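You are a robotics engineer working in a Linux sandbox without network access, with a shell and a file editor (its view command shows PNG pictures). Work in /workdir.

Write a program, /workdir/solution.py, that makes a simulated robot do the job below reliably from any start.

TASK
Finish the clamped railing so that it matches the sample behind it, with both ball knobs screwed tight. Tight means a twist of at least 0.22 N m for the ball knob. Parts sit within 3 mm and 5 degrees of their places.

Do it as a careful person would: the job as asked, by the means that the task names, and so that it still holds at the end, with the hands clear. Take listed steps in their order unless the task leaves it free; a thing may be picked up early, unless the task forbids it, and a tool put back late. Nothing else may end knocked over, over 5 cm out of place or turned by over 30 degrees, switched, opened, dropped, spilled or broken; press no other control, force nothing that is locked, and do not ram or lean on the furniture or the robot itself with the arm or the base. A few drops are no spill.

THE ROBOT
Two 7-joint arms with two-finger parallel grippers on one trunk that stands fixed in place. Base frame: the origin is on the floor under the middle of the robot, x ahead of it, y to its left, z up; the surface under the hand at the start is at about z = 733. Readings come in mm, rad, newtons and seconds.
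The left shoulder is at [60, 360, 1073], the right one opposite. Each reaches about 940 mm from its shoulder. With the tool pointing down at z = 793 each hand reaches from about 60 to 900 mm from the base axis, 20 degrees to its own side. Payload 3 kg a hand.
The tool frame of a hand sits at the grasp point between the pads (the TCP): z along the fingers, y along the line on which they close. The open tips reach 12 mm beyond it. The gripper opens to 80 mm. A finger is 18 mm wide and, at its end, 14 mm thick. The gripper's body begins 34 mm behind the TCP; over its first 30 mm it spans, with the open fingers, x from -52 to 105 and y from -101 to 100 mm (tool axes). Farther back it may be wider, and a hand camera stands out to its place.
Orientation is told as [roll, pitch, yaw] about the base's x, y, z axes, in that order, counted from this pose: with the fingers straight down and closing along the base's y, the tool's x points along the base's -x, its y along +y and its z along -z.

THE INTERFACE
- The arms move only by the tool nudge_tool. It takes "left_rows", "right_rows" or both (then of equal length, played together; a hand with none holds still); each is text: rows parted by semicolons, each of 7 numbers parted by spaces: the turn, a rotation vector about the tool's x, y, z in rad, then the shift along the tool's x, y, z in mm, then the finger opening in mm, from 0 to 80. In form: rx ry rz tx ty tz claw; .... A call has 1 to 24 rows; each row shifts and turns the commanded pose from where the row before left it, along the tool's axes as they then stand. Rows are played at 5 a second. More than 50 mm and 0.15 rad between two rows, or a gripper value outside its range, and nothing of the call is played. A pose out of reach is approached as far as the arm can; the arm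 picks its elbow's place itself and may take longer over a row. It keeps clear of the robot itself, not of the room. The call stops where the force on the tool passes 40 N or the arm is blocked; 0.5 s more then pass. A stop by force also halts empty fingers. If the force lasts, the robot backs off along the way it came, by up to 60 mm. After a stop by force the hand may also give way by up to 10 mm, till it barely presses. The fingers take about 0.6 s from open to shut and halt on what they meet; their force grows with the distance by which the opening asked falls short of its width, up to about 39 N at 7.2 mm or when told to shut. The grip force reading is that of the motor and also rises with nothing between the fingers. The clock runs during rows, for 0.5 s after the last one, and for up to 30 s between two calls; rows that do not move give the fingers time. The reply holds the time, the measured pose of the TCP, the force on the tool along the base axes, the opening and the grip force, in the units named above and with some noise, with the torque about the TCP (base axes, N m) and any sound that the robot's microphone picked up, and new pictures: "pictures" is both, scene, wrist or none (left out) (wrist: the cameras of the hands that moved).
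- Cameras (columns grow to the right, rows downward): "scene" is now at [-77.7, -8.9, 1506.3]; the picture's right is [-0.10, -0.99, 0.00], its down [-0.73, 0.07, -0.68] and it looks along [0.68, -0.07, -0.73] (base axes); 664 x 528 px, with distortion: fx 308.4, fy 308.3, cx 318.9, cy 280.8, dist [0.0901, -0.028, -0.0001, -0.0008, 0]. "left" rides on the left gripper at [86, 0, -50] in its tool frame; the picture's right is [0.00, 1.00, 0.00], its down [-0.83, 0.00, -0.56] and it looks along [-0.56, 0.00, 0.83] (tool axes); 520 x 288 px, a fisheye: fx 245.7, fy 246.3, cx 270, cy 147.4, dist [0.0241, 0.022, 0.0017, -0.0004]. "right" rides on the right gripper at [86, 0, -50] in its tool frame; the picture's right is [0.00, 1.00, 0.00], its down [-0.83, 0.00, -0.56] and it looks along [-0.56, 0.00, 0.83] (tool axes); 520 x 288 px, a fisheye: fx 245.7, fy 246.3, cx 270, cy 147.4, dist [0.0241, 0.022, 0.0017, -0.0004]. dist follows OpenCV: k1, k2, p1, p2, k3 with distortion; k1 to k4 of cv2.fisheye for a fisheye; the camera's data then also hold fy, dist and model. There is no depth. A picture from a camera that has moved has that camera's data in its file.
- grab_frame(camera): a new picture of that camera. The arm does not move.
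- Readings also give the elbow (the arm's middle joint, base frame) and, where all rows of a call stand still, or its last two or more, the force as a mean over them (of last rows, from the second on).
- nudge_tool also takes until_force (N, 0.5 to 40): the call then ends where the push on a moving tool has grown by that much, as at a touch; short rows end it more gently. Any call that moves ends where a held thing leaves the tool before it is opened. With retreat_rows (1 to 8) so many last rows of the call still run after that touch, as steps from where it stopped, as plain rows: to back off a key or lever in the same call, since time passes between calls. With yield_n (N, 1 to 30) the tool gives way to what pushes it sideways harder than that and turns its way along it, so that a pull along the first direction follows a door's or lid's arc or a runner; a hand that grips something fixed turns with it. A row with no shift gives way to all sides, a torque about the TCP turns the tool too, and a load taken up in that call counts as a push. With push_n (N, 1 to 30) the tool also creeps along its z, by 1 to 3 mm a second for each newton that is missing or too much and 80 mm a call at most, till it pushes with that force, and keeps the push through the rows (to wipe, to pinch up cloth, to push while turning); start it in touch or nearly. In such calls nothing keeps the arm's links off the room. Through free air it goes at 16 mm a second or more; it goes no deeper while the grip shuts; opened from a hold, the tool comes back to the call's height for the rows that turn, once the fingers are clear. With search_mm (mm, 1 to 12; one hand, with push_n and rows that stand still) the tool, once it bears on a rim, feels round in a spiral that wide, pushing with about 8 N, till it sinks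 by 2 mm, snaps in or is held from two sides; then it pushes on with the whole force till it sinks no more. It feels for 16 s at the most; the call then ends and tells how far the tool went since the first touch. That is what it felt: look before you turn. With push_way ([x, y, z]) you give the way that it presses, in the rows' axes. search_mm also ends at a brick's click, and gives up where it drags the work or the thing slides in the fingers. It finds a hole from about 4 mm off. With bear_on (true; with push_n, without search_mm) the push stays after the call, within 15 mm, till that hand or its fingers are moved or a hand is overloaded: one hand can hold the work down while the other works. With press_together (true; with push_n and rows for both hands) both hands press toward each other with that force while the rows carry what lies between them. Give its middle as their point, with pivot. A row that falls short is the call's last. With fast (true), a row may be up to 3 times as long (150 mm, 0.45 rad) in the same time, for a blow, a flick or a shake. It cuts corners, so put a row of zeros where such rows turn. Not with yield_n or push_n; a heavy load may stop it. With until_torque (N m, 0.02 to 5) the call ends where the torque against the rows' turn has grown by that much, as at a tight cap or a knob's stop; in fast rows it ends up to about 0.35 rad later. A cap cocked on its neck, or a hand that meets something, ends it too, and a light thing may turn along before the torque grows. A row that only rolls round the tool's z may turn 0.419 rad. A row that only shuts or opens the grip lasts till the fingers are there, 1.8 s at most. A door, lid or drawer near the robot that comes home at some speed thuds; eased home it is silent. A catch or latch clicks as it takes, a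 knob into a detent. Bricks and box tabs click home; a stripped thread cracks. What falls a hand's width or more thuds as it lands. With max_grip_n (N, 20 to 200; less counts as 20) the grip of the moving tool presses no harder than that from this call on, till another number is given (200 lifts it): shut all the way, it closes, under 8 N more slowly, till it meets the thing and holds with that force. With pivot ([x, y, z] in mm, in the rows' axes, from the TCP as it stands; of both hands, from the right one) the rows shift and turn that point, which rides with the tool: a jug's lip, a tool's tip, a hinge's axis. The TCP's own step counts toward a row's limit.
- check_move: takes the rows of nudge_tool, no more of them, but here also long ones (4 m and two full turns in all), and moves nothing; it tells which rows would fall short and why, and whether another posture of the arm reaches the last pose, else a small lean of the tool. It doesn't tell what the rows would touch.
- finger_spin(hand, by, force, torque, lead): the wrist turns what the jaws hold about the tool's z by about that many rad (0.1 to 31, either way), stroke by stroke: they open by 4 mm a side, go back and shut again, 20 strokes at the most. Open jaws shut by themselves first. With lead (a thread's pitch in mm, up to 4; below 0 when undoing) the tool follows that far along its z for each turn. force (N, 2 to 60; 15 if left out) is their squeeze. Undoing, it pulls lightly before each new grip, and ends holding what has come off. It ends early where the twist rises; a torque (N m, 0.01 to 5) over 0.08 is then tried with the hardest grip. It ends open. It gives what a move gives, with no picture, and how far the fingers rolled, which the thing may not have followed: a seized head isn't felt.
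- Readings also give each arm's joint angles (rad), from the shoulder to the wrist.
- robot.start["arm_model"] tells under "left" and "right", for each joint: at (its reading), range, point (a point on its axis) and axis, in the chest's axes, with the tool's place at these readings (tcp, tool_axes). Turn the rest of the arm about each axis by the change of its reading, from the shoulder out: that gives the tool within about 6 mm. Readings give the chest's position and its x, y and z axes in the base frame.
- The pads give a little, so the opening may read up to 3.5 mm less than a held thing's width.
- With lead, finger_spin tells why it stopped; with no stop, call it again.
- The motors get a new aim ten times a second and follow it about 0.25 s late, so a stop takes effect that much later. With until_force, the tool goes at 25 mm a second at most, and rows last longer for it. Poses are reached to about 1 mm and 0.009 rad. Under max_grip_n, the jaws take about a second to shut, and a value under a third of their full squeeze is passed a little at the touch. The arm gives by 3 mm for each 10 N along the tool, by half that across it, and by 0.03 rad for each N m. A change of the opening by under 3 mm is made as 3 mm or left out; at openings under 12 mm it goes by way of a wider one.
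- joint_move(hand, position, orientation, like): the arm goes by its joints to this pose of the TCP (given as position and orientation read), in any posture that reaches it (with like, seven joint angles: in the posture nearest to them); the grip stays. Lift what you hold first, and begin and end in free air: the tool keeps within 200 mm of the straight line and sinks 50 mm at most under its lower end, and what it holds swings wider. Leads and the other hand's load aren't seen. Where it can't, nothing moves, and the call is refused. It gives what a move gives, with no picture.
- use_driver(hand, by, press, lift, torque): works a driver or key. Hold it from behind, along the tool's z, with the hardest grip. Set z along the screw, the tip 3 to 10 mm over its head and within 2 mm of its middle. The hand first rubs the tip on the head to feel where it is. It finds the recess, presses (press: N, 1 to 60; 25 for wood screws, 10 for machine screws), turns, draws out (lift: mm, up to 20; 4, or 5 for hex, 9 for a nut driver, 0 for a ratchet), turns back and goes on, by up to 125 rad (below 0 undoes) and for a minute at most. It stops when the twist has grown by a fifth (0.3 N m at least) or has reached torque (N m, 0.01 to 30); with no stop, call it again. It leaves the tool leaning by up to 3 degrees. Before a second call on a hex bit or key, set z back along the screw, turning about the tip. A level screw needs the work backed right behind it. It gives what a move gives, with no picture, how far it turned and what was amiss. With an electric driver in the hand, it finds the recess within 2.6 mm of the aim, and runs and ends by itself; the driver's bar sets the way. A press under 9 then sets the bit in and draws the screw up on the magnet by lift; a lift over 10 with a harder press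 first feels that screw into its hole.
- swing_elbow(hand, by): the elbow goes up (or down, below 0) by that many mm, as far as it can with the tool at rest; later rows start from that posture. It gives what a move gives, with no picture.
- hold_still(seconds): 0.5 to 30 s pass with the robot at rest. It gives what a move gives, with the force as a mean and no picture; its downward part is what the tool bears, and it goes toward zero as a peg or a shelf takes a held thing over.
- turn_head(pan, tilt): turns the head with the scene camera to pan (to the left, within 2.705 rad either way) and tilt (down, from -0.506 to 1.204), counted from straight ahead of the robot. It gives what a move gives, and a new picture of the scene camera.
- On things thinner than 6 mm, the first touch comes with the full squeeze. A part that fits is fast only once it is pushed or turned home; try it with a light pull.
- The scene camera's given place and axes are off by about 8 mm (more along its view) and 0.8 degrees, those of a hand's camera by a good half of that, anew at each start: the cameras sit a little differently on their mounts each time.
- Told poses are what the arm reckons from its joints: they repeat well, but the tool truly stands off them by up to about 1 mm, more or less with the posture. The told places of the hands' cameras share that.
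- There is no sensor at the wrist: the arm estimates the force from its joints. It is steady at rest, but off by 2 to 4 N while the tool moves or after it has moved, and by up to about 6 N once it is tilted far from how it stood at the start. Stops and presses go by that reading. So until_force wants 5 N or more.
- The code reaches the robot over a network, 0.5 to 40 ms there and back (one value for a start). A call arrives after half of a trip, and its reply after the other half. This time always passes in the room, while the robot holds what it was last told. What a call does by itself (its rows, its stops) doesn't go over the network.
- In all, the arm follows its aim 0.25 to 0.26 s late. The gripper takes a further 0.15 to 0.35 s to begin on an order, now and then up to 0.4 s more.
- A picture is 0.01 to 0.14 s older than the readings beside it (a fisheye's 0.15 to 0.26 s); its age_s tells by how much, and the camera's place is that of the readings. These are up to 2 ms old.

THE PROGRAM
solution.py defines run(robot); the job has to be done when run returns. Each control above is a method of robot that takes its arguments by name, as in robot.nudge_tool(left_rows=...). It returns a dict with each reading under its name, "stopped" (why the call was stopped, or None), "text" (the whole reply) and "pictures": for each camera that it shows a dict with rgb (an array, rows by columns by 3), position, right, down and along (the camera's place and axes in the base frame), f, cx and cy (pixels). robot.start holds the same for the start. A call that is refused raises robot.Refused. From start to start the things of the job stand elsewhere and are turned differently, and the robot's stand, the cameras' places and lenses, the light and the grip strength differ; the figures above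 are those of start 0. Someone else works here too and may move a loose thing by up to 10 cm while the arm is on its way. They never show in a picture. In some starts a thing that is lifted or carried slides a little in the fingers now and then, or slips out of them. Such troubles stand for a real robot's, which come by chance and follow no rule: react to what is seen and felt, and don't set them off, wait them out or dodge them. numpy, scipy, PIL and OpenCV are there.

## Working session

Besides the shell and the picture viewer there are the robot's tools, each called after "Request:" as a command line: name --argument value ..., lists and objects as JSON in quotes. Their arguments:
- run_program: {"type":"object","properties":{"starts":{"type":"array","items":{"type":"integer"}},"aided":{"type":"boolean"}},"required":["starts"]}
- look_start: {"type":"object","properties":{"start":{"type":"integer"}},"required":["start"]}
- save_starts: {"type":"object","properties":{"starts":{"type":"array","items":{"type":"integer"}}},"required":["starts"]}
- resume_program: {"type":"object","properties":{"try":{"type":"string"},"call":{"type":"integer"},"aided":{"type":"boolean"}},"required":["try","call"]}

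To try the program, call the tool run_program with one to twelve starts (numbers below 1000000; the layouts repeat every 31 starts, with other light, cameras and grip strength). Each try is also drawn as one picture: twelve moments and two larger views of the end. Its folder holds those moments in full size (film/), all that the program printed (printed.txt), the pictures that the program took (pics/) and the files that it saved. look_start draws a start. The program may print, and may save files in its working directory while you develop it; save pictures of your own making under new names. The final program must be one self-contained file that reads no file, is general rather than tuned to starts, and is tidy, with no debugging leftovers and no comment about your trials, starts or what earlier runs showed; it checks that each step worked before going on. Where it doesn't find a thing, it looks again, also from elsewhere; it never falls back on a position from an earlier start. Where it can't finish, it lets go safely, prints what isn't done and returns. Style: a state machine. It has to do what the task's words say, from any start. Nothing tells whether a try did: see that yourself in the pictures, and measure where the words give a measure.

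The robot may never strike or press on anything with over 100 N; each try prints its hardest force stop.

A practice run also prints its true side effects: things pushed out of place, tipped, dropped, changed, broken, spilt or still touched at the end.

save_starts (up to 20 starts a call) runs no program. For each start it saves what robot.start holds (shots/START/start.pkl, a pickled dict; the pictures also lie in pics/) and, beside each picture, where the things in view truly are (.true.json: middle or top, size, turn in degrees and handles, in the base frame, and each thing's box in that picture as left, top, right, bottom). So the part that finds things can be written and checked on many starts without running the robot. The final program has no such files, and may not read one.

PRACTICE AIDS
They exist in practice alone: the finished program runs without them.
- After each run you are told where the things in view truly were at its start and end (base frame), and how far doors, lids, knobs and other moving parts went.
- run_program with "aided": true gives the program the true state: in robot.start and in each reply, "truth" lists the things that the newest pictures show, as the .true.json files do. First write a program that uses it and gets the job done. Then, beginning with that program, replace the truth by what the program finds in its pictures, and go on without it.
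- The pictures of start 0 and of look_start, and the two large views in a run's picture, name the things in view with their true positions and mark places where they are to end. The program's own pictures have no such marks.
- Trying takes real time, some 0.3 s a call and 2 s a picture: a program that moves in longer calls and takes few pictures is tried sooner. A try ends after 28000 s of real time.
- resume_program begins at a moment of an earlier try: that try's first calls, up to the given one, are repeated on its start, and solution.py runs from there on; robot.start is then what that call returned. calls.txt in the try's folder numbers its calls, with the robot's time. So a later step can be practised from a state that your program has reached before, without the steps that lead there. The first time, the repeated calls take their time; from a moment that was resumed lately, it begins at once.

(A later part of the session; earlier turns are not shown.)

Request:
run_program --starts '[1147,1148,1149,1150,1151,1152,1153,1154,1155,1156]'

```text
start 1147: the program ran to its end; ended at 1155 s after 344 calls; force stops 0; side effects: none; picture: runs/046_start1147/film.png
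truly, at the start (base frame, mm): brown vase baluster middle [463.0, -63.0, 749.0], turned -34.0 degrees; teal bobbin baluster middle [660.0, -410.0, 828.0], turned -90.0 degrees; brown vase baluster middle [792.0, 26.0, 749.0], turned -166.0 degrees; teal bobbin baluster middle [730.0, -410.0, 828.0], turned -90.0 degrees; brown vase baluster middle [820.0, 231.0, 749.0], turned 36.0 degrees; top rail middle [555.0, -91.0, 746.0], turned -84.0 degrees; ball knob middle [497.0, -349.0, 757.0], turned -84.0 degrees; ball knob middle [645.0, -516.0, 757.0], turned -97.0 degrees
truly, at the end (base frame, mm): brown vase baluster middle [690.0, 11.0, 844.0], turned 99.0 degrees; teal bobbin baluster middle [689.0, -156.0, 844.0], turned -45.0 degrees; brown vase baluster middle [690.0, -212.0, 844.0], turned 60.0 degrees; teal bobbin baluster middle [690.0, -44.0, 844.0], turned -46.0 degrees; brown vase baluster middle [690.0, -101.0, 844.0], turned 32.0 degrees; top rail middle [690.0, -99.0, 932.0], turned -90.0 degrees; ball knob middle [690.0, 78.0, 969.0], turned -57.0 degrees; ball knob middle [690.0, -278.0, 969.0], turned -75.0 degrees
The railing is finished and both ball knobs are tight.

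start 1148: the program ran to its end; ended at 1393 s after 435 calls; force stops 0; side effects: none; picture: runs/046_start1148/film.png
truly, at the start (base frame, mm): brown vase baluster middle [828.0, 330.0, 749.0], turned -107.0 degrees; teal bobbin baluster middle [660.0, -310.0, 828.0], turned -90.0 degrees; brown vase baluster middle [519.0, 285.0, 749.0], turned -155.0 degrees; teal bobbin baluster middle [730.0, -310.0, 828.0], turned -90.0 degrees; brown vase baluster middle [799.0, -90.0, 749.0], turned -19.0 degrees; top rail middle [561.0, -32.0, 746.0], turned -73.0 degrees; ball knob middle [517.0, -275.0, 757.0], turned -87.0 degrees; ball knob middle [484.0, -357.0, 757.0], turned -65.0 degrees
truly, at the end (base frame, mm): brown vase baluster middle [690.0, -1.0, 844.0], turned 89.0 degrees; teal bobbin baluster middle [690.0, 56.0, 844.0], turned -60.0 degrees; brown vase baluster middle [690.0, 111.0, 844.0], turned 81.0 degrees; teal bobbin baluster middle [690.0, -57.0, 844.0], turned -57.0 degrees; brown vase baluster middle [690.0, -113.0, 844.0], turned 59.0 degrees; top rail middle [689.0, 0.0, 932.0], turned -90.0 degrees; ball knob middle [690.0, 178.0, 969.0], turned -64.0 degrees; ball knob middle [690.0, -178.0, 969.0], turned -54.0 degrees
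Setback: the brown baluster did not stay where it was laid.
Setback: the ball knob does not sit in its place.
The railing is finished and both ball knobs are tight.

start 1149: the program ran to its end; ended at 1008 s after 296 calls; force stops 0; side effects: none; picture: runs/046_start1149/film.png
truly, at the start (base frame, mm): brown vase baluster middle [573.0, 61.0, 749.0], turned -162.0 degrees; teal bobbin baluster middle [760.0, -410.0, 828.0], turned -90.0 degrees; brown vase baluster middle [654.0, 141.0, 749.0], turned 63.0 degrees; teal bobbin baluster middle [830.0, -410.0, 828.0], turned -90.0 degrees; brown vase baluster middle [785.0, 309.0, 749.0], turned -146.0 degrees; top rail middle [644.0, -100.0, 746.0], turned -91.0 degrees; ball knob middle [581.0, -359.0, 757.0], turned 12.0 degrees; ball knob middle [620.0, -459.0, 757.0], turned -52.0 degrees
truly, at the end (base frame, mm): brown vase baluster middle [790.0, -100.0, 844.0], turned 29.0 degrees; teal bobbin baluster middle [790.0, -156.0, 844.0], turned -37.0 degrees; brown vase baluster middle [789.0, 11.0, 844.0], turned 118.0 degrees; teal bobbin baluster middle [790.0, -44.0, 844.0], turned -42.0 degrees; brown vase baluster middle [790.0, -212.0, 844.0], turned 57.0 degrees; top rail middle [790.0, -99.0, 932.0], turned -90.0 degrees; ball knob middle [790.0, 78.0, 969.0], turned -67.0 degrees; ball knob middle [790.0, -278.0, 969.0], turned -40.0 degrees
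The railing is finished and both ball knobs are tight.

start 1150: the program ran to its end; ended at 1209 s after 378 calls; force stops 0; side effects: none; picture: runs/046_start1150/film.png
truly, at the start (base frame, mm): brown vase baluster middle [695.0, -42.0, 749.0], turned 178.0 degrees; teal bobbin baluster middle [710.0, -460.0, 828.0], turned -90.0 degrees; brown vase baluster middle [871.0, 199.0, 749.0], turned -97.0 degrees; teal bobbin baluster middle [780.0, -460.0, 828.0], turned -90.0 degrees; brown vase baluster middle [635.0, 227.0, 749.0], turned 121.0 degrees; top rail middle [564.0, -153.0, 746.0], turned 77.0 degrees; ball knob middle [571.0, -431.0, 757.0], turned -98.0 degrees; ball knob middle [479.0, -417.0, 757.0], turned -75.0 degrees
truly, at the end (base frame, mm): brown vase baluster middle [739.0, -39.0, 844.0], turned 81.0 degrees; teal bobbin baluster middle [740.0, -207.0, 844.0], turned -34.0 degrees; brown vase baluster middle [740.0, -150.0, 844.0], turned 78.0 degrees; teal bobbin baluster middle [740.0, -94.0, 844.0], turned -36.0 degrees; brown vase baluster middle [740.0, -262.0, 844.0], turned 35.0 degrees; top rail middle [740.0, -150.0, 932.0], turned 90.0 degrees; ball knob middle [740.0, -328.0, 969.0], turned -91.0 degrees; ball knob middle [740.0, 28.0, 969.0], turned -48.0 degrees
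Setback: the brown baluster did not follow the fingertips.
The railing is finished and both ball knobs are tight.

start 1151: the program ran to its end; ended at 1118 s after 349 calls; force stops 0; side effects: none; picture: runs/046_start1151/film.png
truly, at the start (base frame, mm): brown vase baluster middle [523.0, 227.0, 749.0], turned 82.0 degrees; teal bobbin baluster middle [660.0, -310.0, 828.0], turned -90.0 degrees; brown vase baluster middle [735.0, -25.0, 749.0], turned -177.0 degrees; teal bobbin baluster middle [730.0, -310.0, 828.0], turned -90.0 degrees; brown vase baluster middle [418.0, 82.0, 749.0], turned 142.0 degrees; top rail middle [578.0, -30.0, 746.0], turned -89.0 degrees; ball knob middle [467.0, -188.0, 757.0], turned -71.0 degrees; ball knob middle [508.0, -294.0, 757.0], turned -133.0 degrees
truly, at the end (base frame, mm): brown vase baluster middle [690.0, 0.0, 844.0], turned 30.0 degrees; teal bobbin baluster middle [690.0, 56.0, 844.0], turned -54.0 degrees; brown vase baluster middle [690.0, 112.0, 844.0], turned -149.0 degrees; teal bobbin baluster middle [690.0, -56.0, 844.0], turned -57.0 degrees; brown vase baluster middle [690.0, -111.0, 844.0], turned -138.0 degrees; top rail middle [690.0, 0.0, 932.0], turned -90.0 degrees; ball knob middle [690.0, -178.0, 969.0], turned -75.0 degrees; ball knob middle [690.0, 178.0, 969.0], turned -108.0 degrees
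The railing is finished and both ball knobs are tight.

start 1152: the program ran to its end; ended at 1105 s after 340 calls; force stops 0; side effects: none; picture: runs/046_start1152/film.png
truly, at the start (base frame, mm): brown vase baluster middle [682.0, -89.0, 760.0], turned -23.0 degrees; teal bobbin baluster middle [760.0, -360.0, 828.0], turned -90.0 degrees; brown vase baluster middle [774.0, 359.0, 749.0], turned -102.0 degrees; teal bobbin baluster middle [830.0, -360.0, 828.0], turned -90.0 degrees; brown vase baluster middle [624.0, 261.0, 749.0], turned -139.0 degrees; top rail middle [634.0, -42.0, 746.0], turned -92.0 degrees; ball knob middle [557.0, -203.0, 757.0], turned 75.0 degrees; ball knob middle [582.0, -339.0, 757.0], turned -63.0 degrees
truly, at the end (base frame, mm): brown vase baluster middle [790.0, -162.0, 844.0], turned 109.0 degrees; teal bobbin baluster middle [790.0, 6.0, 844.0], turned -57.0 degrees; brown vase baluster middle [790.0, 61.0, 844.0], turned 135.0 degrees; teal bobbin baluster middle [790.0, -106.0, 844.0], turned -41.0 degrees; brown vase baluster middle [790.0, -50.0, 844.0], turned 27.0 degrees; top rail middle [790.0, -51.0, 932.0], turned -90.0 degrees; ball knob middle [790.0, -228.0, 969.0], turned 60.0 degrees; ball knob middle [790.0, 128.0, 969.0], turned -19.0 degrees
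The railing is finished and both ball knobs are tight.

start 1153: the program ran to its end; ended at 1149 s after 382 calls; force stops 0; side effects: none; picture: runs/046_start1153/film.png
truly, at the start (base frame, mm): brown vase baluster middle [790.0, 386.0, 749.0], turned 42.0 degrees; teal bobbin baluster middle [660.0, -310.0, 828.0], turned -90.0 degrees; brown vase baluster middle [756.0, -22.0, 749.0], turned 19.0 degrees; teal bobbin baluster middle [730.0, -310.0, 828.0], turned -90.0 degrees; brown vase baluster middle [735.0, 382.0, 749.0], turned 57.0 degrees; top rail middle [508.0, 23.0, 746.0], turned 63.0 degrees; ball knob middle [548.0, -237.0, 757.0], turned 175.0 degrees; ball knob middle [468.0, -360.0, 757.0], turned -20.0 degrees
truly, at the end (base frame, mm): brown vase baluster middle [690.0, 112.0, 844.0], turned 174.0 degrees; teal bobbin baluster middle [690.0, 56.0, 844.0], turned -47.0 degrees; brown vase baluster middle [690.0, -112.0, 844.0], turned 39.0 degrees; teal bobbin baluster middle [690.0, -56.0, 844.0], turned -61.0 degrees; brown vase baluster middle [690.0, 0.0, 844.0], turned 11.0 degrees; top rail middle [690.0, 0.0, 932.0], turned 90.0 degrees; ball knob middle [690.0, -178.0, 969.0], turned 172.0 degrees; ball knob middle [690.0, 178.0, 969.0], turned 57.0 degrees
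Setback: the right hand did not get there: stopped in row 5 (right hand): the held thing left the tool; the commanded pose is now the measured one.
The railing is finished and both ball knobs are tight.

start 1154: the program ran to its end; ended at 1078 s after 331 calls; force stops 0; side effects: none; picture: runs/046_start1154/film.png
truly, at the start (base frame, mm): brown vase baluster middle [840.0, 273.0, 749.0], turned -17.0 degrees; teal bobbin baluster middle [660.0, -210.0, 828.0], turned -90.0 degrees; brown vase baluster middle [837.0, 372.0, 749.0], turned 146.0 degrees; teal bobbin baluster middle [730.0, -210.0, 828.0], turned -90.0 degrees; brown vase baluster middle [497.0, 384.0, 749.0], turned 20.0 degrees; top rail middle [498.0, 105.0, 746.0], turned -121.0 degrees; ball knob middle [571.0, -143.0, 757.0], turned -158.0 degrees; ball knob middle [547.0, -246.0, 757.0], turned -79.0 degrees
truly, at the end (base frame, mm): brown vase baluster middle [689.0, -13.0, 844.0], turned 46.0 degrees; teal bobbin baluster middle [690.0, 156.0, 844.0], turned 54.0 degrees; brown vase baluster middle [690.0, 100.0, 844.0], turned -35.0 degrees; teal bobbin baluster middle [690.0, 44.0, 844.0], turned -54.0 degrees; brown vase baluster middle [690.0, 212.0, 844.0], turned 125.0 degrees; top rail middle [690.0, 100.0, 932.0], turned -90.0 degrees; ball knob middle [690.0, -78.0, 969.0], turned -160.0 degrees; ball knob middle [690.0, 278.0, 969.0], turned -39.0 degrees
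The railing is finished and both ball knobs are tight.

start 1155: the program ran to its end; ended at 1043 s after 329 calls; force stops 0; side effects: none; picture: runs/046_start1155/film.png
truly, at the start (base frame, mm): brown vase baluster middle [641.0, 12.0, 749.0], turned 92.0 degrees; teal bobbin baluster middle [710.0, -560.0, 828.0], turned -90.0 degrees; brown vase baluster middle [849.0, -32.0, 749.0], turned 63.0 degrees; teal bobbin baluster middle [780.0, -560.0, 828.0], turned -90.0 degrees; brown vase baluster middle [843.0, -255.0, 749.0], turned 8.0 degrees; top rail middle [595.0, -256.0, 746.0], turned -108.0 degrees; ball knob middle [557.0, -508.0, 757.0], turned -108.0 degrees; ball knob middle [588.0, -599.0, 757.0], turned -131.0 degrees
truly, at the end (base frame, mm): brown vase baluster middle [740.0, -138.0, 844.0], turned 45.0 degrees; teal bobbin baluster middle [740.0, -305.0, 844.0], turned -28.0 degrees; brown vase baluster middle [740.0, -362.0, 844.0], turned 41.0 degrees; teal bobbin baluster middle [740.0, -194.0, 844.0], turned -29.0 degrees; brown vase baluster middle [740.0, -250.0, 844.0], turned -163.0 degrees; top rail middle [740.0, -250.0, 932.0], turned -90.0 degrees; ball knob middle [740.0, -428.0, 969.0], turned -98.0 degrees; ball knob middle [740.0, -72.0, 969.0], turned -91.0 degrees
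The railing is finished and both ball knobs are tight.

start 1156: the program ran to its end; ended at 971 s after 285 calls; force stops 0; side effects: none; picture: runs/046_start1156/film.png
truly, at the start (base frame, mm): brown vase baluster middle [501.0, 292.0, 749.0], turned -103.0 degrees; teal bobbin baluster middle [660.0, -260.0, 828.0], turned -90.0 degrees; brown vase baluster middle [814.0, 128.0, 749.0], turned -117.0 degrees; teal bobbin baluster middle [730.0, -260.0, 828.0], turned -90.0 degrees; brown vase baluster middle [513.0, 389.0, 749.0], turned -22.0 degrees; top rail middle [564.0, 33.0, 746.0], turned 75.0 degrees; ball knob middle [577.0, -241.0, 757.0], turned -94.0 degrees; ball knob middle [461.0, -260.0, 757.0], turned -87.0 degrees
truly, at the end (base frame, mm): brown vase baluster middle [690.0, 162.0, 844.0], turned 143.0 degrees; teal bobbin baluster middle [690.0, -6.0, 844.0], turned -56.0 degrees; brown vase baluster middle [690.0, -62.0, 844.0], turned 45.0 degrees; teal bobbin baluster middle [690.0, 106.0, 844.0], turned -51.0 degrees; brown vase baluster middle [690.0, 50.0, 844.0], turned -45.0 degrees; top rail middle [690.0, 50.0, 932.0], turned 90.0 degrees; ball knob middle [690.0, -128.0, 969.0], turned -88.0 degrees; ball knob middle [690.0, 228.0, 969.0], turned -58.0 degrees
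The railing is finished and both ball knobs are tight.
```

```bash
cd /workdir; md5sum solution.py; ls runs | tail -15; ls runs/046_start1148
```

```text
e274c4863275e816f8d2c6dd905f2817  solution.py
040_start1144
042_start1136
043_start1136
044_start1136
045_start1136
046_start1147
046_start1148
046_start1149
046_start1150
046_start1151
046_start1152
046_start1153
046_start1154
046_start1155
046_start1156
calls.txt
film
film.png
pics
printed.txt
solution.py
```

View /workdir/runs/046_start1148/film.png

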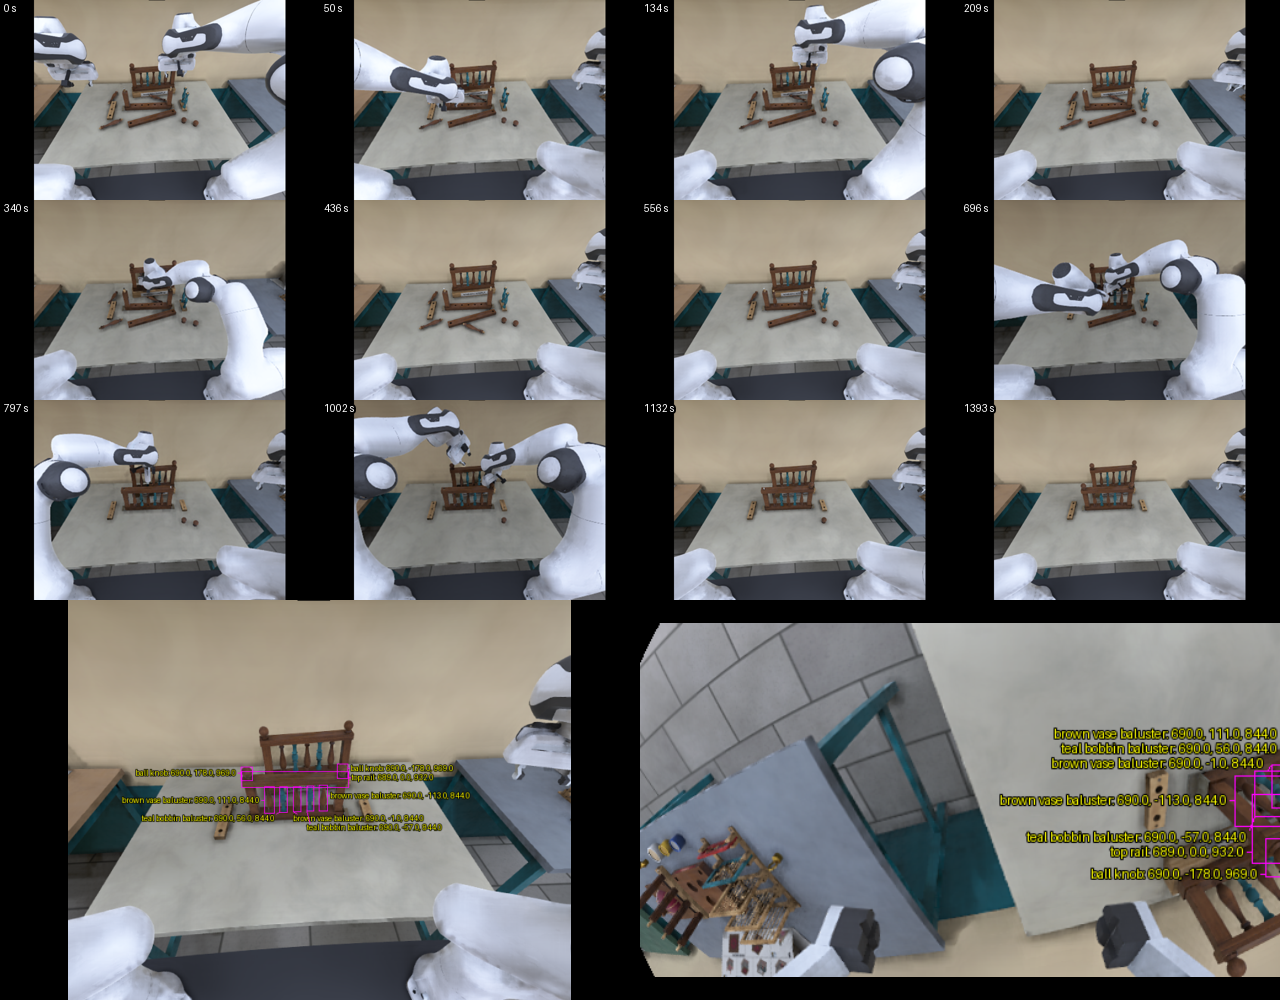

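View /workdir/runs/046_start1153/film.png

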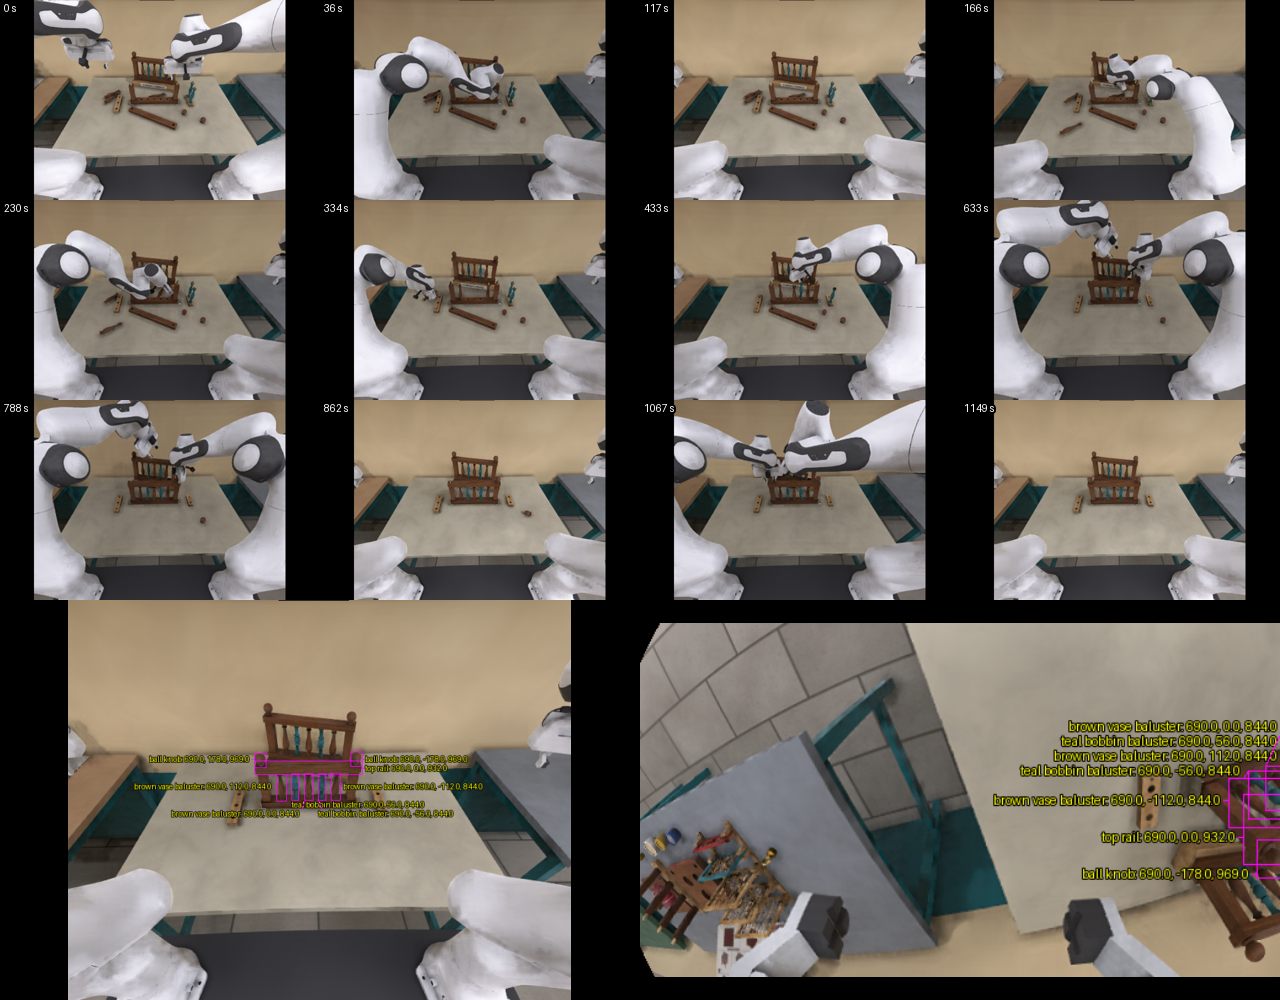

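```bash
cd /workdir; ls runs/046_start1148/film; cat runs/046_start1148/printed.txt | tail -40; echo ------; cat runs/046_start1153/printed.txt | tail -40
```

```text
00_0s.png
01_50s.png
02_134s.png
03_209s.png
04_340s.png
05_436s.png
06_556s.png
07_696s.png
08_797s.png
09_1002s.png
10_1132s.png
11_1393s.png
Setback: the brown baluster did not stay where it was laid.
Setback: the ball knob does not sit in its place.
The railing is finished and both ball knobs are tight.
------
Setback: the right hand did not get there: stopped in row 5 (right hand): the held thing left the tool; the commanded pose is now the measured one.
The railing is finished and both ball knobs are tight.
```

```bash
cd /workdir; python3 - <<'E'
from PIL import Image, ImageDraw
import glob, os
tiles=[]
for s in range(1147,1157):
    fs=sorted(glob.glob(f'runs/046_start{s}/film/*.png'))
    im=Image.open(fs[-1]).convert('RGB')
    print(s, fs[-1], im.size, len(os.listdir(f'runs/046_start{s}/pics')))
    w,h=im.size
    c=im.crop((int(w*0.33),int(h*0.22),int(w*0.67),int(h*0.62))).resize((500,470),Image.LANCZOS)
    ImageDraw.Draw(c).text((5,5),str(s),fill=(255,0,0))
    tiles.append(c)
W=Image.new('RGB',(500*4,470*3))
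for i,t in enumerate(tiles): W.paste(t,((i%4)*500,(i//4)*470))
W.save('/tmp/ends046.png')
E
ls runs/046_start1148/pics | tail -20
```

```text
1147 runs/046_start1147/film/11_1155s.png (640, 400) 222
1148 runs/046_start1148/film/11_1393s.png (640, 400) 272
1149 runs/046_start1149/film/11_1008s.png (640, 400) 194
1150 runs/046_start1150/film/11_1209s.png (640, 400) 244
1151 runs/046_start1151/film/11_1118s.png (640, 400) 222
1152 runs/046_start1152/film/11_1105s.png (640, 400) 218
1153 runs/046_start1153/film/11_1149s.png (640, 400) 248
1154 runs/046_start1154/film/11_1078s.png (640, 400) 206
1155 runs/046_start1155/film/11_1043s.png (640, 400) 210
1156 runs/046_start1156/film/11_971s.png (640, 400) 182
442_left.json
442_left.png
447_scene.json
447_scene.png
450_left.json
450_left.png
452_left.json
452_left.png
458_left.json
458_left.png
460_left.json
460_left.png
462_right.json
462_right.png
474_left.json
474_left.png
475_right.json
475_right.png
478_scene.json
478_scene.png
```

View /tmp/ends046.png

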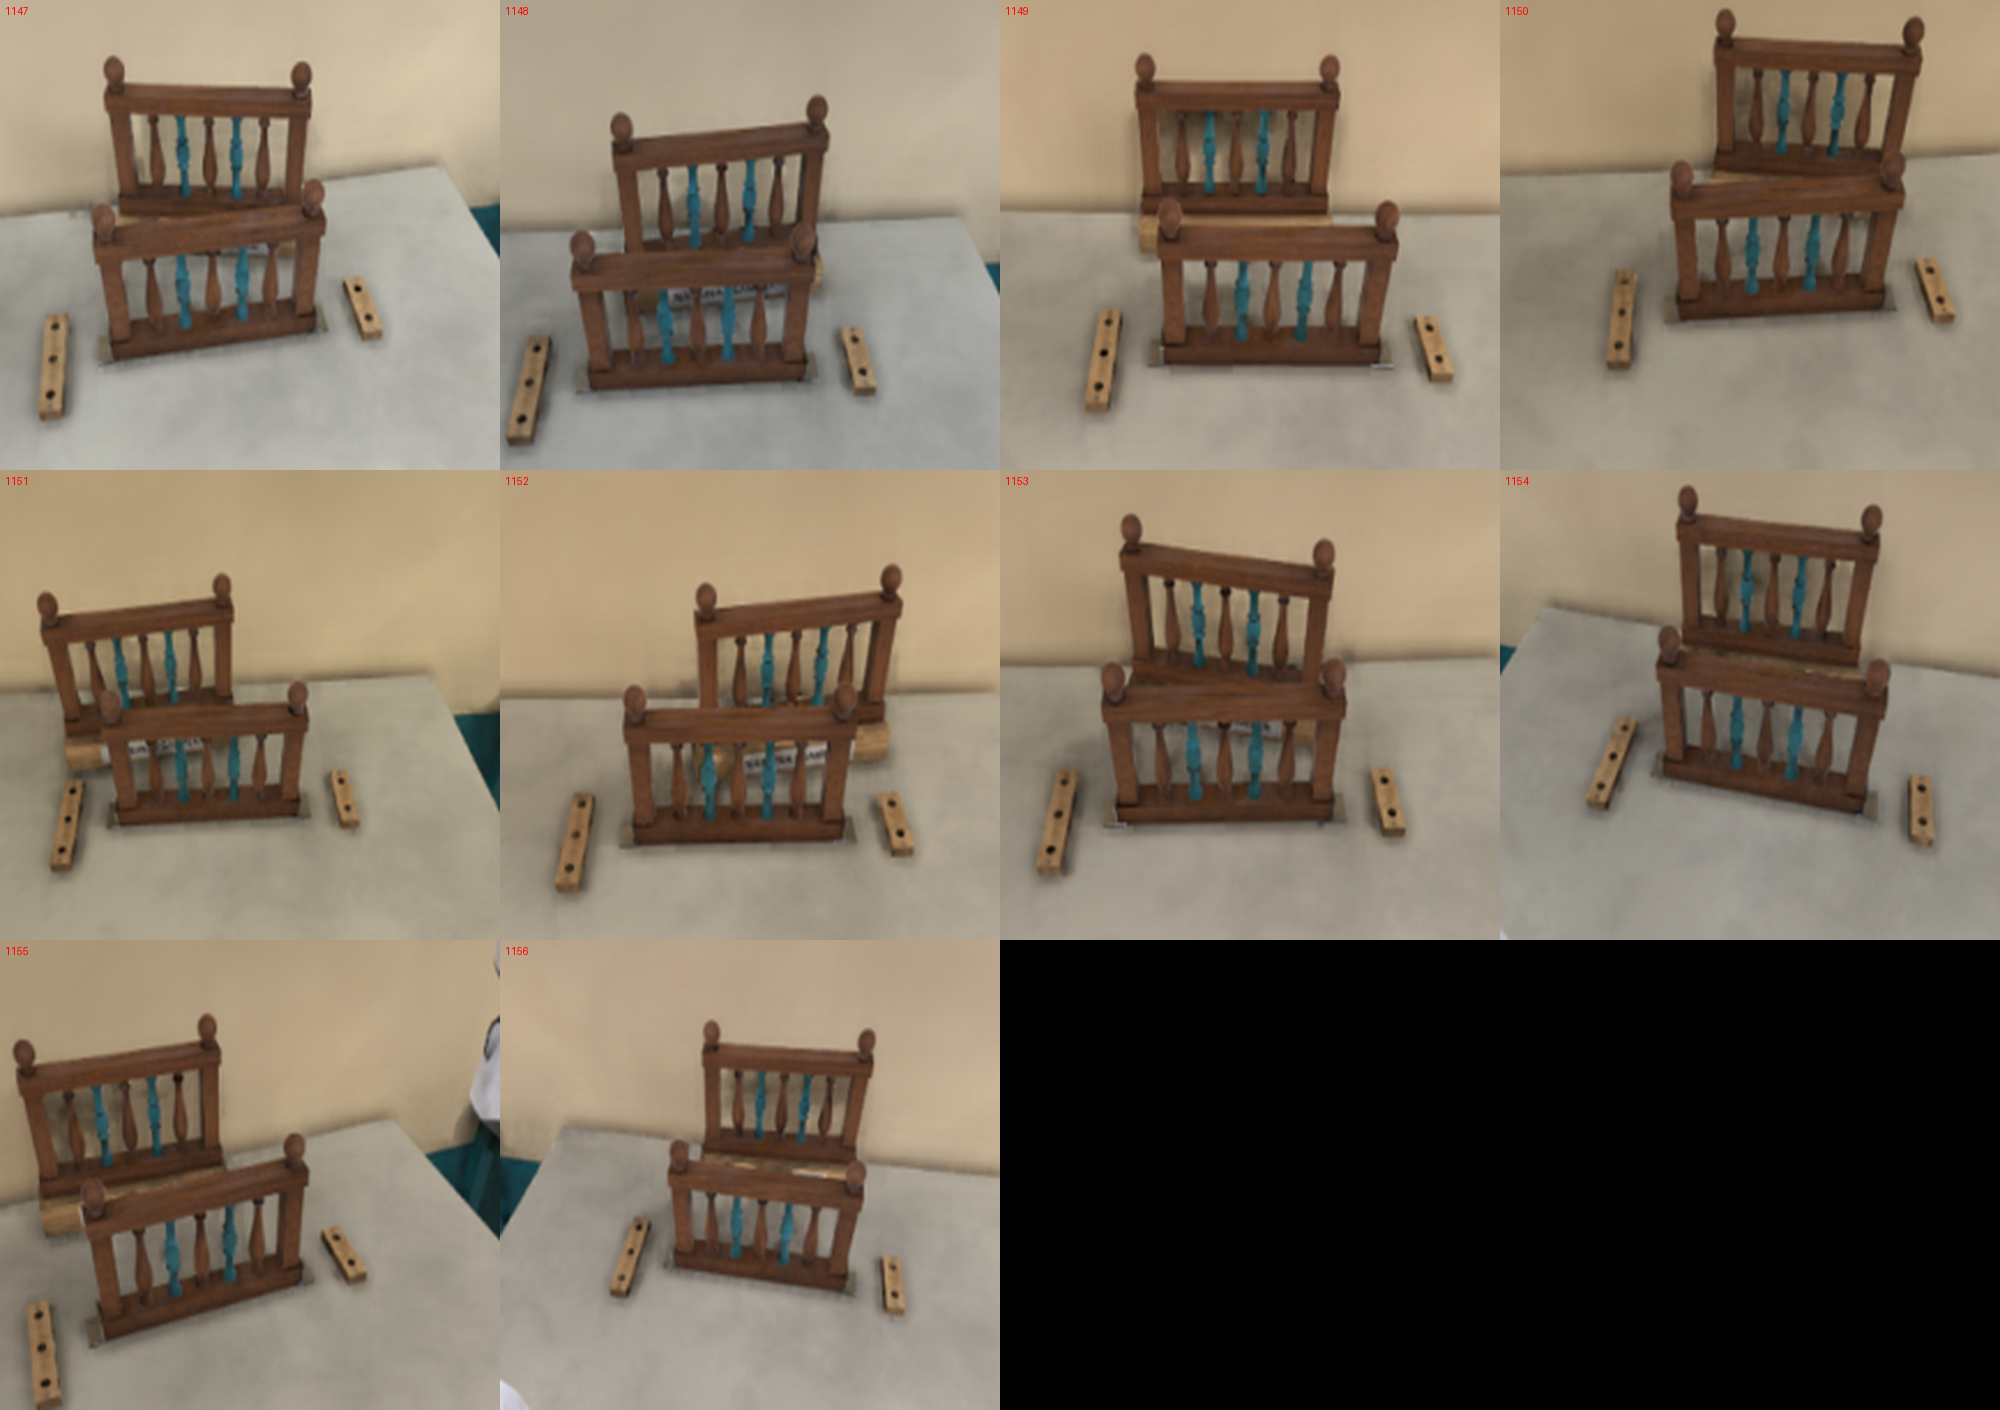

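Request:
run_program --starts '[1157,1158,1159,1160,1161,1162,1163,1164,1165,1166]'

```text
start 1157: the program ran to its end; ended at 1088 s after 348 calls; force stops 0; side effects: none; picture: runs/047_start1157/film.png
truly, at the start (base frame, mm): brown vase baluster middle [626.0, 177.0, 749.0], turned 1.0 degrees; teal bobbin baluster middle [660.0, -310.0, 828.0], turned -90.0 degrees; brown vase baluster middle [823.0, 57.0, 749.0], turned -55.0 degrees; teal bobbin baluster middle [730.0, -310.0, 828.0], turned -90.0 degrees; brown vase baluster middle [779.0, 128.0, 749.0], turned -20.0 degrees; top rail middle [546.0, 5.0, 746.0], turned -77.0 degrees; ball knob middle [543.0, -256.0, 757.0], turned -65.0 degrees; ball knob middle [553.0, -329.0, 757.0], turned 48.0 degrees
truly, at the end (base frame, mm): brown vase baluster middle [690.0, 0.0, 844.0], turned -155.0 degrees; teal bobbin baluster middle [689.0, -56.0, 844.0], turned -49.0 degrees; brown vase baluster middle [690.0, -112.0, 844.0], turned 10.0 degrees; teal bobbin baluster middle [689.0, 55.0, 844.0], turned -48.0 degrees; brown vase baluster middle [690.0, 112.0, 844.0], turned 115.0 degrees; top rail middle [690.0, -1.0, 932.0], turned -90.0 degrees; ball knob middle [690.0, -178.0, 969.0], turned 172.0 degrees; ball knob middle [690.0, 178.0, 969.0], turned 90.0 degrees
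The railing is finished and both ball knobs are tight.

start 1158: the program ran to its end; ended at 1010 s after 328 calls; force stops 0; side effects: none; picture: runs/047_start1158/film.png
truly, at the start (base frame, mm): brown vase baluster middle [835.0, 125.0, 749.0], turned -168.0 degrees; teal bobbin baluster middle [660.0, -310.0, 828.0], turned -90.0 degrees; brown vase baluster middle [797.0, 34.0, 749.0], turned 28.0 degrees; teal bobbin baluster middle [730.0, -310.0, 828.0], turned -90.0 degrees; brown vase baluster middle [624.0, 371.0, 749.0], turned 85.0 degrees; top rail middle [553.0, 17.0, 746.0], turned -92.0 degrees; ball knob middle [456.0, -242.0, 757.0], turned 137.0 degrees; ball knob middle [470.0, -348.0, 757.0], turned -66.0 degrees
truly, at the end (base frame, mm): brown vase baluster middle [690.0, 112.0, 844.0], turned 97.0 degrees; teal bobbin baluster middle [690.0, -57.0, 844.0], turned -52.0 degrees; brown vase baluster middle [689.0, -112.0, 844.0], turned 38.0 degrees; teal bobbin baluster middle [690.0, 56.0, 844.0], turned -52.0 degrees; brown vase baluster middle [689.0, -1.0, 844.0], turned 28.0 degrees; top rail middle [690.0, -1.0, 932.0], turned -90.0 degrees; ball knob middle [690.0, -178.0, 969.0], turned 143.0 degrees; ball knob middle [690.0, 178.0, 969.0], turned -30.0 degrees
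The railing is finished and both ball knobs are tight.

start 1159: the program ran to its end; ended at 1982 s after 678 calls; force stops 0; side effects: none; picture: runs/047_start1159/film.png
truly, at the start (base frame, mm): brown vase baluster middle [611.0, 202.0, 749.0], turned 49.0 degrees; teal bobbin baluster middle [710.0, -360.0, 828.0], turned -90.0 degrees; brown vase baluster middle [795.0, 56.0, 749.0], turned -172.0 degrees; teal bobbin baluster middle [780.0, -360.0, 828.0], turned -90.0 degrees; brown vase baluster middle [674.0, 318.0, 749.0], turned -69.0 degrees; top rail middle [634.0, -59.0, 746.0], turned -90.0 degrees; ball knob middle [571.0, -306.0, 757.0], turned -115.0 degrees; ball knob middle [713.0, -440.0, 757.0], turned -105.0 degrees
truly, at the end (base frame, mm): 
Setback: the brown baluster is no longer where it was.
Setback: the brown baluster is no longer where it was.
The railing is finished and both ball knobs are tight.

start 1160: the program ran to its end; ended at 1349 s after 450 calls; force stops 0; side effects: none; picture: runs/047_start1160/film.png
truly, at the start (base frame, mm): brown vase baluster middle [645.0, -75.0, 749.0], turned 176.0 degrees; teal bobbin baluster middle [660.0, -360.0, 828.0], turned -90.0 degrees; brown vase baluster middle [586.0, 5.0, 760.0], turned 117.0 degrees; teal bobbin baluster middle [730.0, -360.0, 828.0], turned -90.0 degrees; brown vase baluster middle [829.0, 71.0, 749.0], turned -76.0 degrees; top rail middle [532.0, -81.0, 746.0], turned -90.0 degrees; ball knob middle [603.0, -305.0, 757.0], turned -113.0 degrees; ball knob middle [681.0, -458.0, 757.0], turned -68.0 degrees
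truly, at the end (base frame, mm): brown vase baluster middle [690.0, 63.0, 844.0], turned 154.0 degrees; teal bobbin baluster middle [690.0, 6.0, 844.0], turned -46.0 degrees; brown vase baluster middle [690.0, -162.0, 844.0], turned 164.0 degrees; teal bobbin baluster middle [690.0, -106.0, 844.0], turned -34.0 degrees; brown vase baluster middle [690.0, -50.0, 844.0], turned 28.0 degrees; top rail middle [689.0, -49.0, 932.0], turned -90.0 degrees; ball knob middle [690.0, -228.0, 969.0], turned -117.0 degrees; ball knob middle [690.0, 128.0, 969.0], turned -23.0 degrees
Setback: the brown baluster did not come up: stopped in row 5 (left hand): the held thing left the tool; the commanded pose is now the measured one.
Setback: the top rail did not come up: stopped in row 5 (left hand): the held thing left the tool; the commanded pose is now the measured one.
The railing is finished and both ball knobs are tight.

start 1161: the program ran to its end; ended at 1053 s after 278 calls; force stops 0; side effects: none; picture: runs/047_start1161/film.png
truly, at the start (base frame, mm): brown vase baluster middle [492.0, 131.0, 749.0], turned -83.0 degrees; teal bobbin baluster middle [660.0, -410.0, 828.0], turned -90.0 degrees; brown vase baluster middle [589.0, 254.0, 749.0], turned -94.0 degrees; teal bobbin baluster middle [730.0, -410.0, 828.0], turned -90.0 degrees; brown vase baluster middle [712.0, 311.0, 749.0], turned 77.0 degrees; top rail middle [569.0, -82.0, 746.0], turned -85.0 degrees; ball knob middle [507.0, -347.0, 757.0], turned -107.0 degrees; ball knob middle [438.0, -427.0, 757.0], turned -121.0 degrees
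truly, at the end (base frame, mm): brown vase baluster middle [690.0, -212.0, 844.0], turned 52.0 degrees; teal bobbin baluster middle [690.0, -156.0, 844.0], turned -43.0 degrees; brown vase baluster middle [690.0, 12.0, 844.0], turned 143.0 degrees; teal bobbin baluster middle [691.0, -44.0, 844.0], turned -44.0 degrees; brown vase baluster middle [691.0, -100.0, 844.0], turned 25.0 degrees; top rail middle [691.0, -100.0, 932.0], turned -90.0 degrees; ball knob middle [690.0, -278.0, 969.0], turned -107.0 degrees; ball knob middle [690.0, 78.0, 969.0], turned -89.0 degrees
The railing is finished and both ball knobs are tight.

start 1162: the program ran to its end; ended at 1493 s after 518 calls; force stops 1, the hardest at 45 N; side effects: none; picture: runs/047_start1162/film.png
truly, at the start (base frame, mm): brown vase baluster middle [774.0, 22.0, 749.0], turned -26.0 degrees; teal bobbin baluster middle [660.0, -410.0, 828.0], turned -90.0 degrees; brown vase baluster middle [735.0, 312.0, 749.0], turned -76.0 degrees; teal bobbin baluster middle [730.0, -410.0, 828.0], turned -90.0 degrees; brown vase baluster middle [633.0, -66.0, 749.0], turned 176.0 degrees; top rail middle [511.0, -103.0, 746.0], turned -89.0 degrees; ball knob middle [447.0, -349.0, 757.0], turned -79.0 degrees; ball knob middle [510.0, -452.0, 757.0], turned -124.0 degrees
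truly, at the end (base frame, mm): brown vase baluster middle [690.0, 12.0, 844.0], turned 84.0 degrees; teal bobbin baluster middle [690.0, -44.0, 844.0], turned -32.0 degrees; brown vase baluster middle [690.0, -212.0, 844.0], turned 38.0 degrees; teal bobbin baluster middle [690.0, -157.0, 844.0], turned -48.0 degrees; brown vase baluster middle [690.0, -100.0, 844.0], turned 12.0 degrees; top rail middle [691.0, -100.0, 932.0], turned -90.0 degrees; ball knob middle [690.0, 78.0, 969.0], turned -53.0 degrees; ball knob middle [690.0, -278.0, 969.0], turned -104.0 degrees
Setback: the brown baluster did not come up: stopped in row 9 (left hand): the held thing left the tool; the commanded pose is now the measured one.
Setback: the right hand did not get there: it fell short.
Setback: the right hand did not get there: it fell short.
Setback: the brown baluster did not come up: stopped in row 3 (left hand): the held thing left the tool; the commanded pose is now the measured one.
Setback: the ball knob does not come tight.
The railing is finished and both ball knobs are tight.

start 1163: the program ran to its end; ended at 1187 s after 397 calls; force stops 0; side effects: none; picture: runs/047_start1163/film.png
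truly, at the start (base frame, mm): brown vase baluster middle [740.0, 79.0, 749.0], turned 177.0 degrees; teal bobbin baluster middle [760.0, -310.0, 828.0], turned -90.0 degrees; brown vase baluster middle [915.0, 368.0, 749.0], turned -125.0 degrees; teal bobbin baluster middle [830.0, -310.0, 828.0], turned -90.0 degrees; brown vase baluster middle [699.0, 247.0, 749.0], turned -73.0 degrees; top rail middle [675.0, 0.0, 746.0], turned -90.0 degrees; ball knob middle [590.0, -185.0, 757.0], turned -124.0 degrees; ball knob middle [569.0, -352.0, 757.0], turned -73.0 degrees
truly, at the end (base frame, mm): brown vase baluster middle [790.0, -112.0, 844.0], turned 40.0 degrees; teal bobbin baluster middle [790.0, 56.0, 844.0], turned -89.0 degrees; brown vase baluster middle [790.0, -1.0, 844.0], turned 48.0 degrees; teal bobbin baluster middle [790.0, -56.0, 844.0], turned -58.0 degrees; brown vase baluster middle [790.0, 112.0, 844.0], turned 138.0 degrees; top rail middle [791.0, 1.0, 932.0], turned 90.0 degrees; ball knob middle [790.0, -178.0, 969.0], turned -132.0 degrees; ball knob middle [790.0, 178.0, 969.0], turned -18.0 degrees
Setback: the ball knob is no longer where it was.
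The railing is finished and both ball knobs are tight.

start 1164: the program ran to its end; ended at 948 s after 277 calls; force stops 0; side effects: none; picture: runs/047_start1164/film.png
truly, at the start (base frame, mm): brown vase baluster middle [468.0, 111.0, 749.0], turned 138.0 degrees; teal bobbin baluster middle [660.0, -410.0, 828.0], turned -90.0 degrees; brown vase baluster middle [554.0, 310.0, 749.0], turned 92.0 degrees; teal bobbin baluster middle [730.0, -410.0, 828.0], turned -90.0 degrees; brown vase baluster middle [497.0, 262.0, 749.0], turned -129.0 degrees; top rail middle [553.0, -96.0, 746.0], turned -95.0 degrees; ball knob middle [590.0, -368.0, 757.0], turned 66.0 degrees; ball knob middle [521.0, -488.0, 757.0], turned 12.0 degrees
truly, at the end (base frame, mm): brown vase baluster middle [690.0, -213.0, 844.0], turned -53.0 degrees; teal bobbin baluster middle [690.0, -156.0, 844.0], turned -48.0 degrees; brown vase baluster middle [690.0, 11.0, 844.0], turned 80.0 degrees; teal bobbin baluster middle [690.0, -44.0, 844.0], turned -50.0 degrees; brown vase baluster middle [689.0, -101.0, 844.0], turned 48.0 degrees; top rail middle [691.0, -99.0, 932.0], turned -90.0 degrees; ball knob middle [690.0, -278.0, 969.0], turned 75.0 degrees; ball knob middle [690.0, 78.0, 969.0], turned 58.0 degrees
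The railing is finished and both ball knobs are tight.

start 1165: the program ran to its end; ended at 993 s after 303 calls; force stops 0; side effects: none; picture: runs/047_start1165/film.png
truly, at the start (base frame, mm): brown vase baluster middle [617.0, 81.0, 749.0], turned 119.0 degrees; teal bobbin baluster middle [660.0, -460.0, 828.0], turned -90.0 degrees; brown vase baluster middle [541.0, 211.0, 749.0], turned 78.0 degrees; teal bobbin baluster middle [730.0, -460.0, 828.0], turned -90.0 degrees; brown vase baluster middle [626.0, 246.0, 749.0], turned 75.0 degrees; top rail middle [461.0, -85.0, 746.0], turned 127.0 degrees; ball knob middle [454.0, -308.0, 757.0], turned 64.0 degrees; ball knob middle [482.0, -418.0, 757.0], turned -113.0 degrees
truly, at the end (base frame, mm): brown vase baluster middle [691.0, -38.0, 844.0], turned -151.0 degrees; teal bobbin baluster middle [690.0, -94.0, 844.0], turned -42.0 degrees; brown vase baluster middle [690.0, -150.0, 844.0], turned 29.0 degrees; teal bobbin baluster middle [690.0, -206.0, 844.0], turned -33.0 degrees; brown vase baluster middle [690.0, -262.0, 844.0], turned 39.0 degrees; top rail middle [690.0, -150.0, 932.0], turned -90.0 degrees; ball knob middle [690.0, 28.0, 969.0], turned 80.0 degrees; ball knob middle [690.0, -328.0, 969.0], turned -117.0 degrees
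The railing is finished and both ball knobs are tight.

start 1166: the program ran to its end; ended at 1476 s after 418 calls; force stops 0; side effects: none; picture: runs/047_start1166/film.png
truly, at the start (base frame, mm): brown vase baluster middle [596.0, 156.0, 749.0], turned -90.0 degrees; teal bobbin baluster middle [660.0, -510.0, 828.0], turned -90.0 degrees; brown vase baluster middle [754.0, 170.0, 749.0], turned -112.0 degrees; teal bobbin baluster middle [730.0, -510.0, 828.0], turned -90.0 degrees; brown vase baluster middle [796.0, 26.0, 749.0], turned -127.0 degrees; top rail middle [511.0, -123.0, 746.0], turned 65.0 degrees; ball knob middle [552.0, -367.0, 757.0], turned -6.0 degrees; ball knob middle [506.0, -434.0, 757.0], turned -146.0 degrees
truly, at the end (base frame, mm): brown vase baluster middle [690.0, -88.0, 844.0], turned -90.0 degrees; teal bobbin baluster middle [690.0, -256.0, 844.0], turned -29.0 degrees; brown vase baluster middle [689.0, -200.0, 844.0], turned 94.0 degrees; teal bobbin baluster middle [690.0, -144.0, 844.0], turned -28.0 degrees; brown vase baluster middle [690.0, -313.0, 844.0], turned 180.0 degrees; top rail middle [690.0, -199.0, 932.0], turned 90.0 degrees; ball knob middle [690.0, -378.0, 969.0], turned -15.0 degrees; ball knob middle [690.0, -22.0, 969.0], turned -125.0 degrees
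Setback: the brown baluster did not come up: stopped in row 4 (right hand): the held thing left the tool; the commanded pose is now the measured one.
The railing is finished and both ball knobs are tight.
```

```bash
cd /workdir; md5sum solution.py; ls runs/047_start1159/film; tail -15 runs/047_start1159/calls.txt | cut -c1-220; ls runs/047_start1159/pics | tail -12
```

```text
e274c4863275e816f8d2c6dd905f2817  solution.py
00_0s.png
01_76s.png
02_207s.png
03_359s.png
04_588s.png
05_751s.png
06_925s.png
07_1138s.png
08_1381s.png
09_1574s.png
10_1756s.png
11_1982s.png
664 1790.0 s nudge_tool
665 1843.2 s finger_spin
666 1899.0 s finger_spin
667 1949.8 s finger_spin
668 1962.6 s finger_spin
669 1964.3 s nudge_tool
670 1966.4 s nudge_tool
671 1968.7 s nudge_tool
672 1968.7 s grab_frame
673 1968.8 s grab_frame
674 1974.3 s nudge_tool
675 1975.2 s nudge_tool
676 1980.6 s nudge_tool
677 1981.7 s nudge_tool
678 1981.7 s grab_frame
697_left.json
697_left.png
699_left.json
699_left.png
702_right.json
702_right.png
713_left.json
713_left.png
714_right.json
714_right.png
719_scene.json
719_scene.png
```

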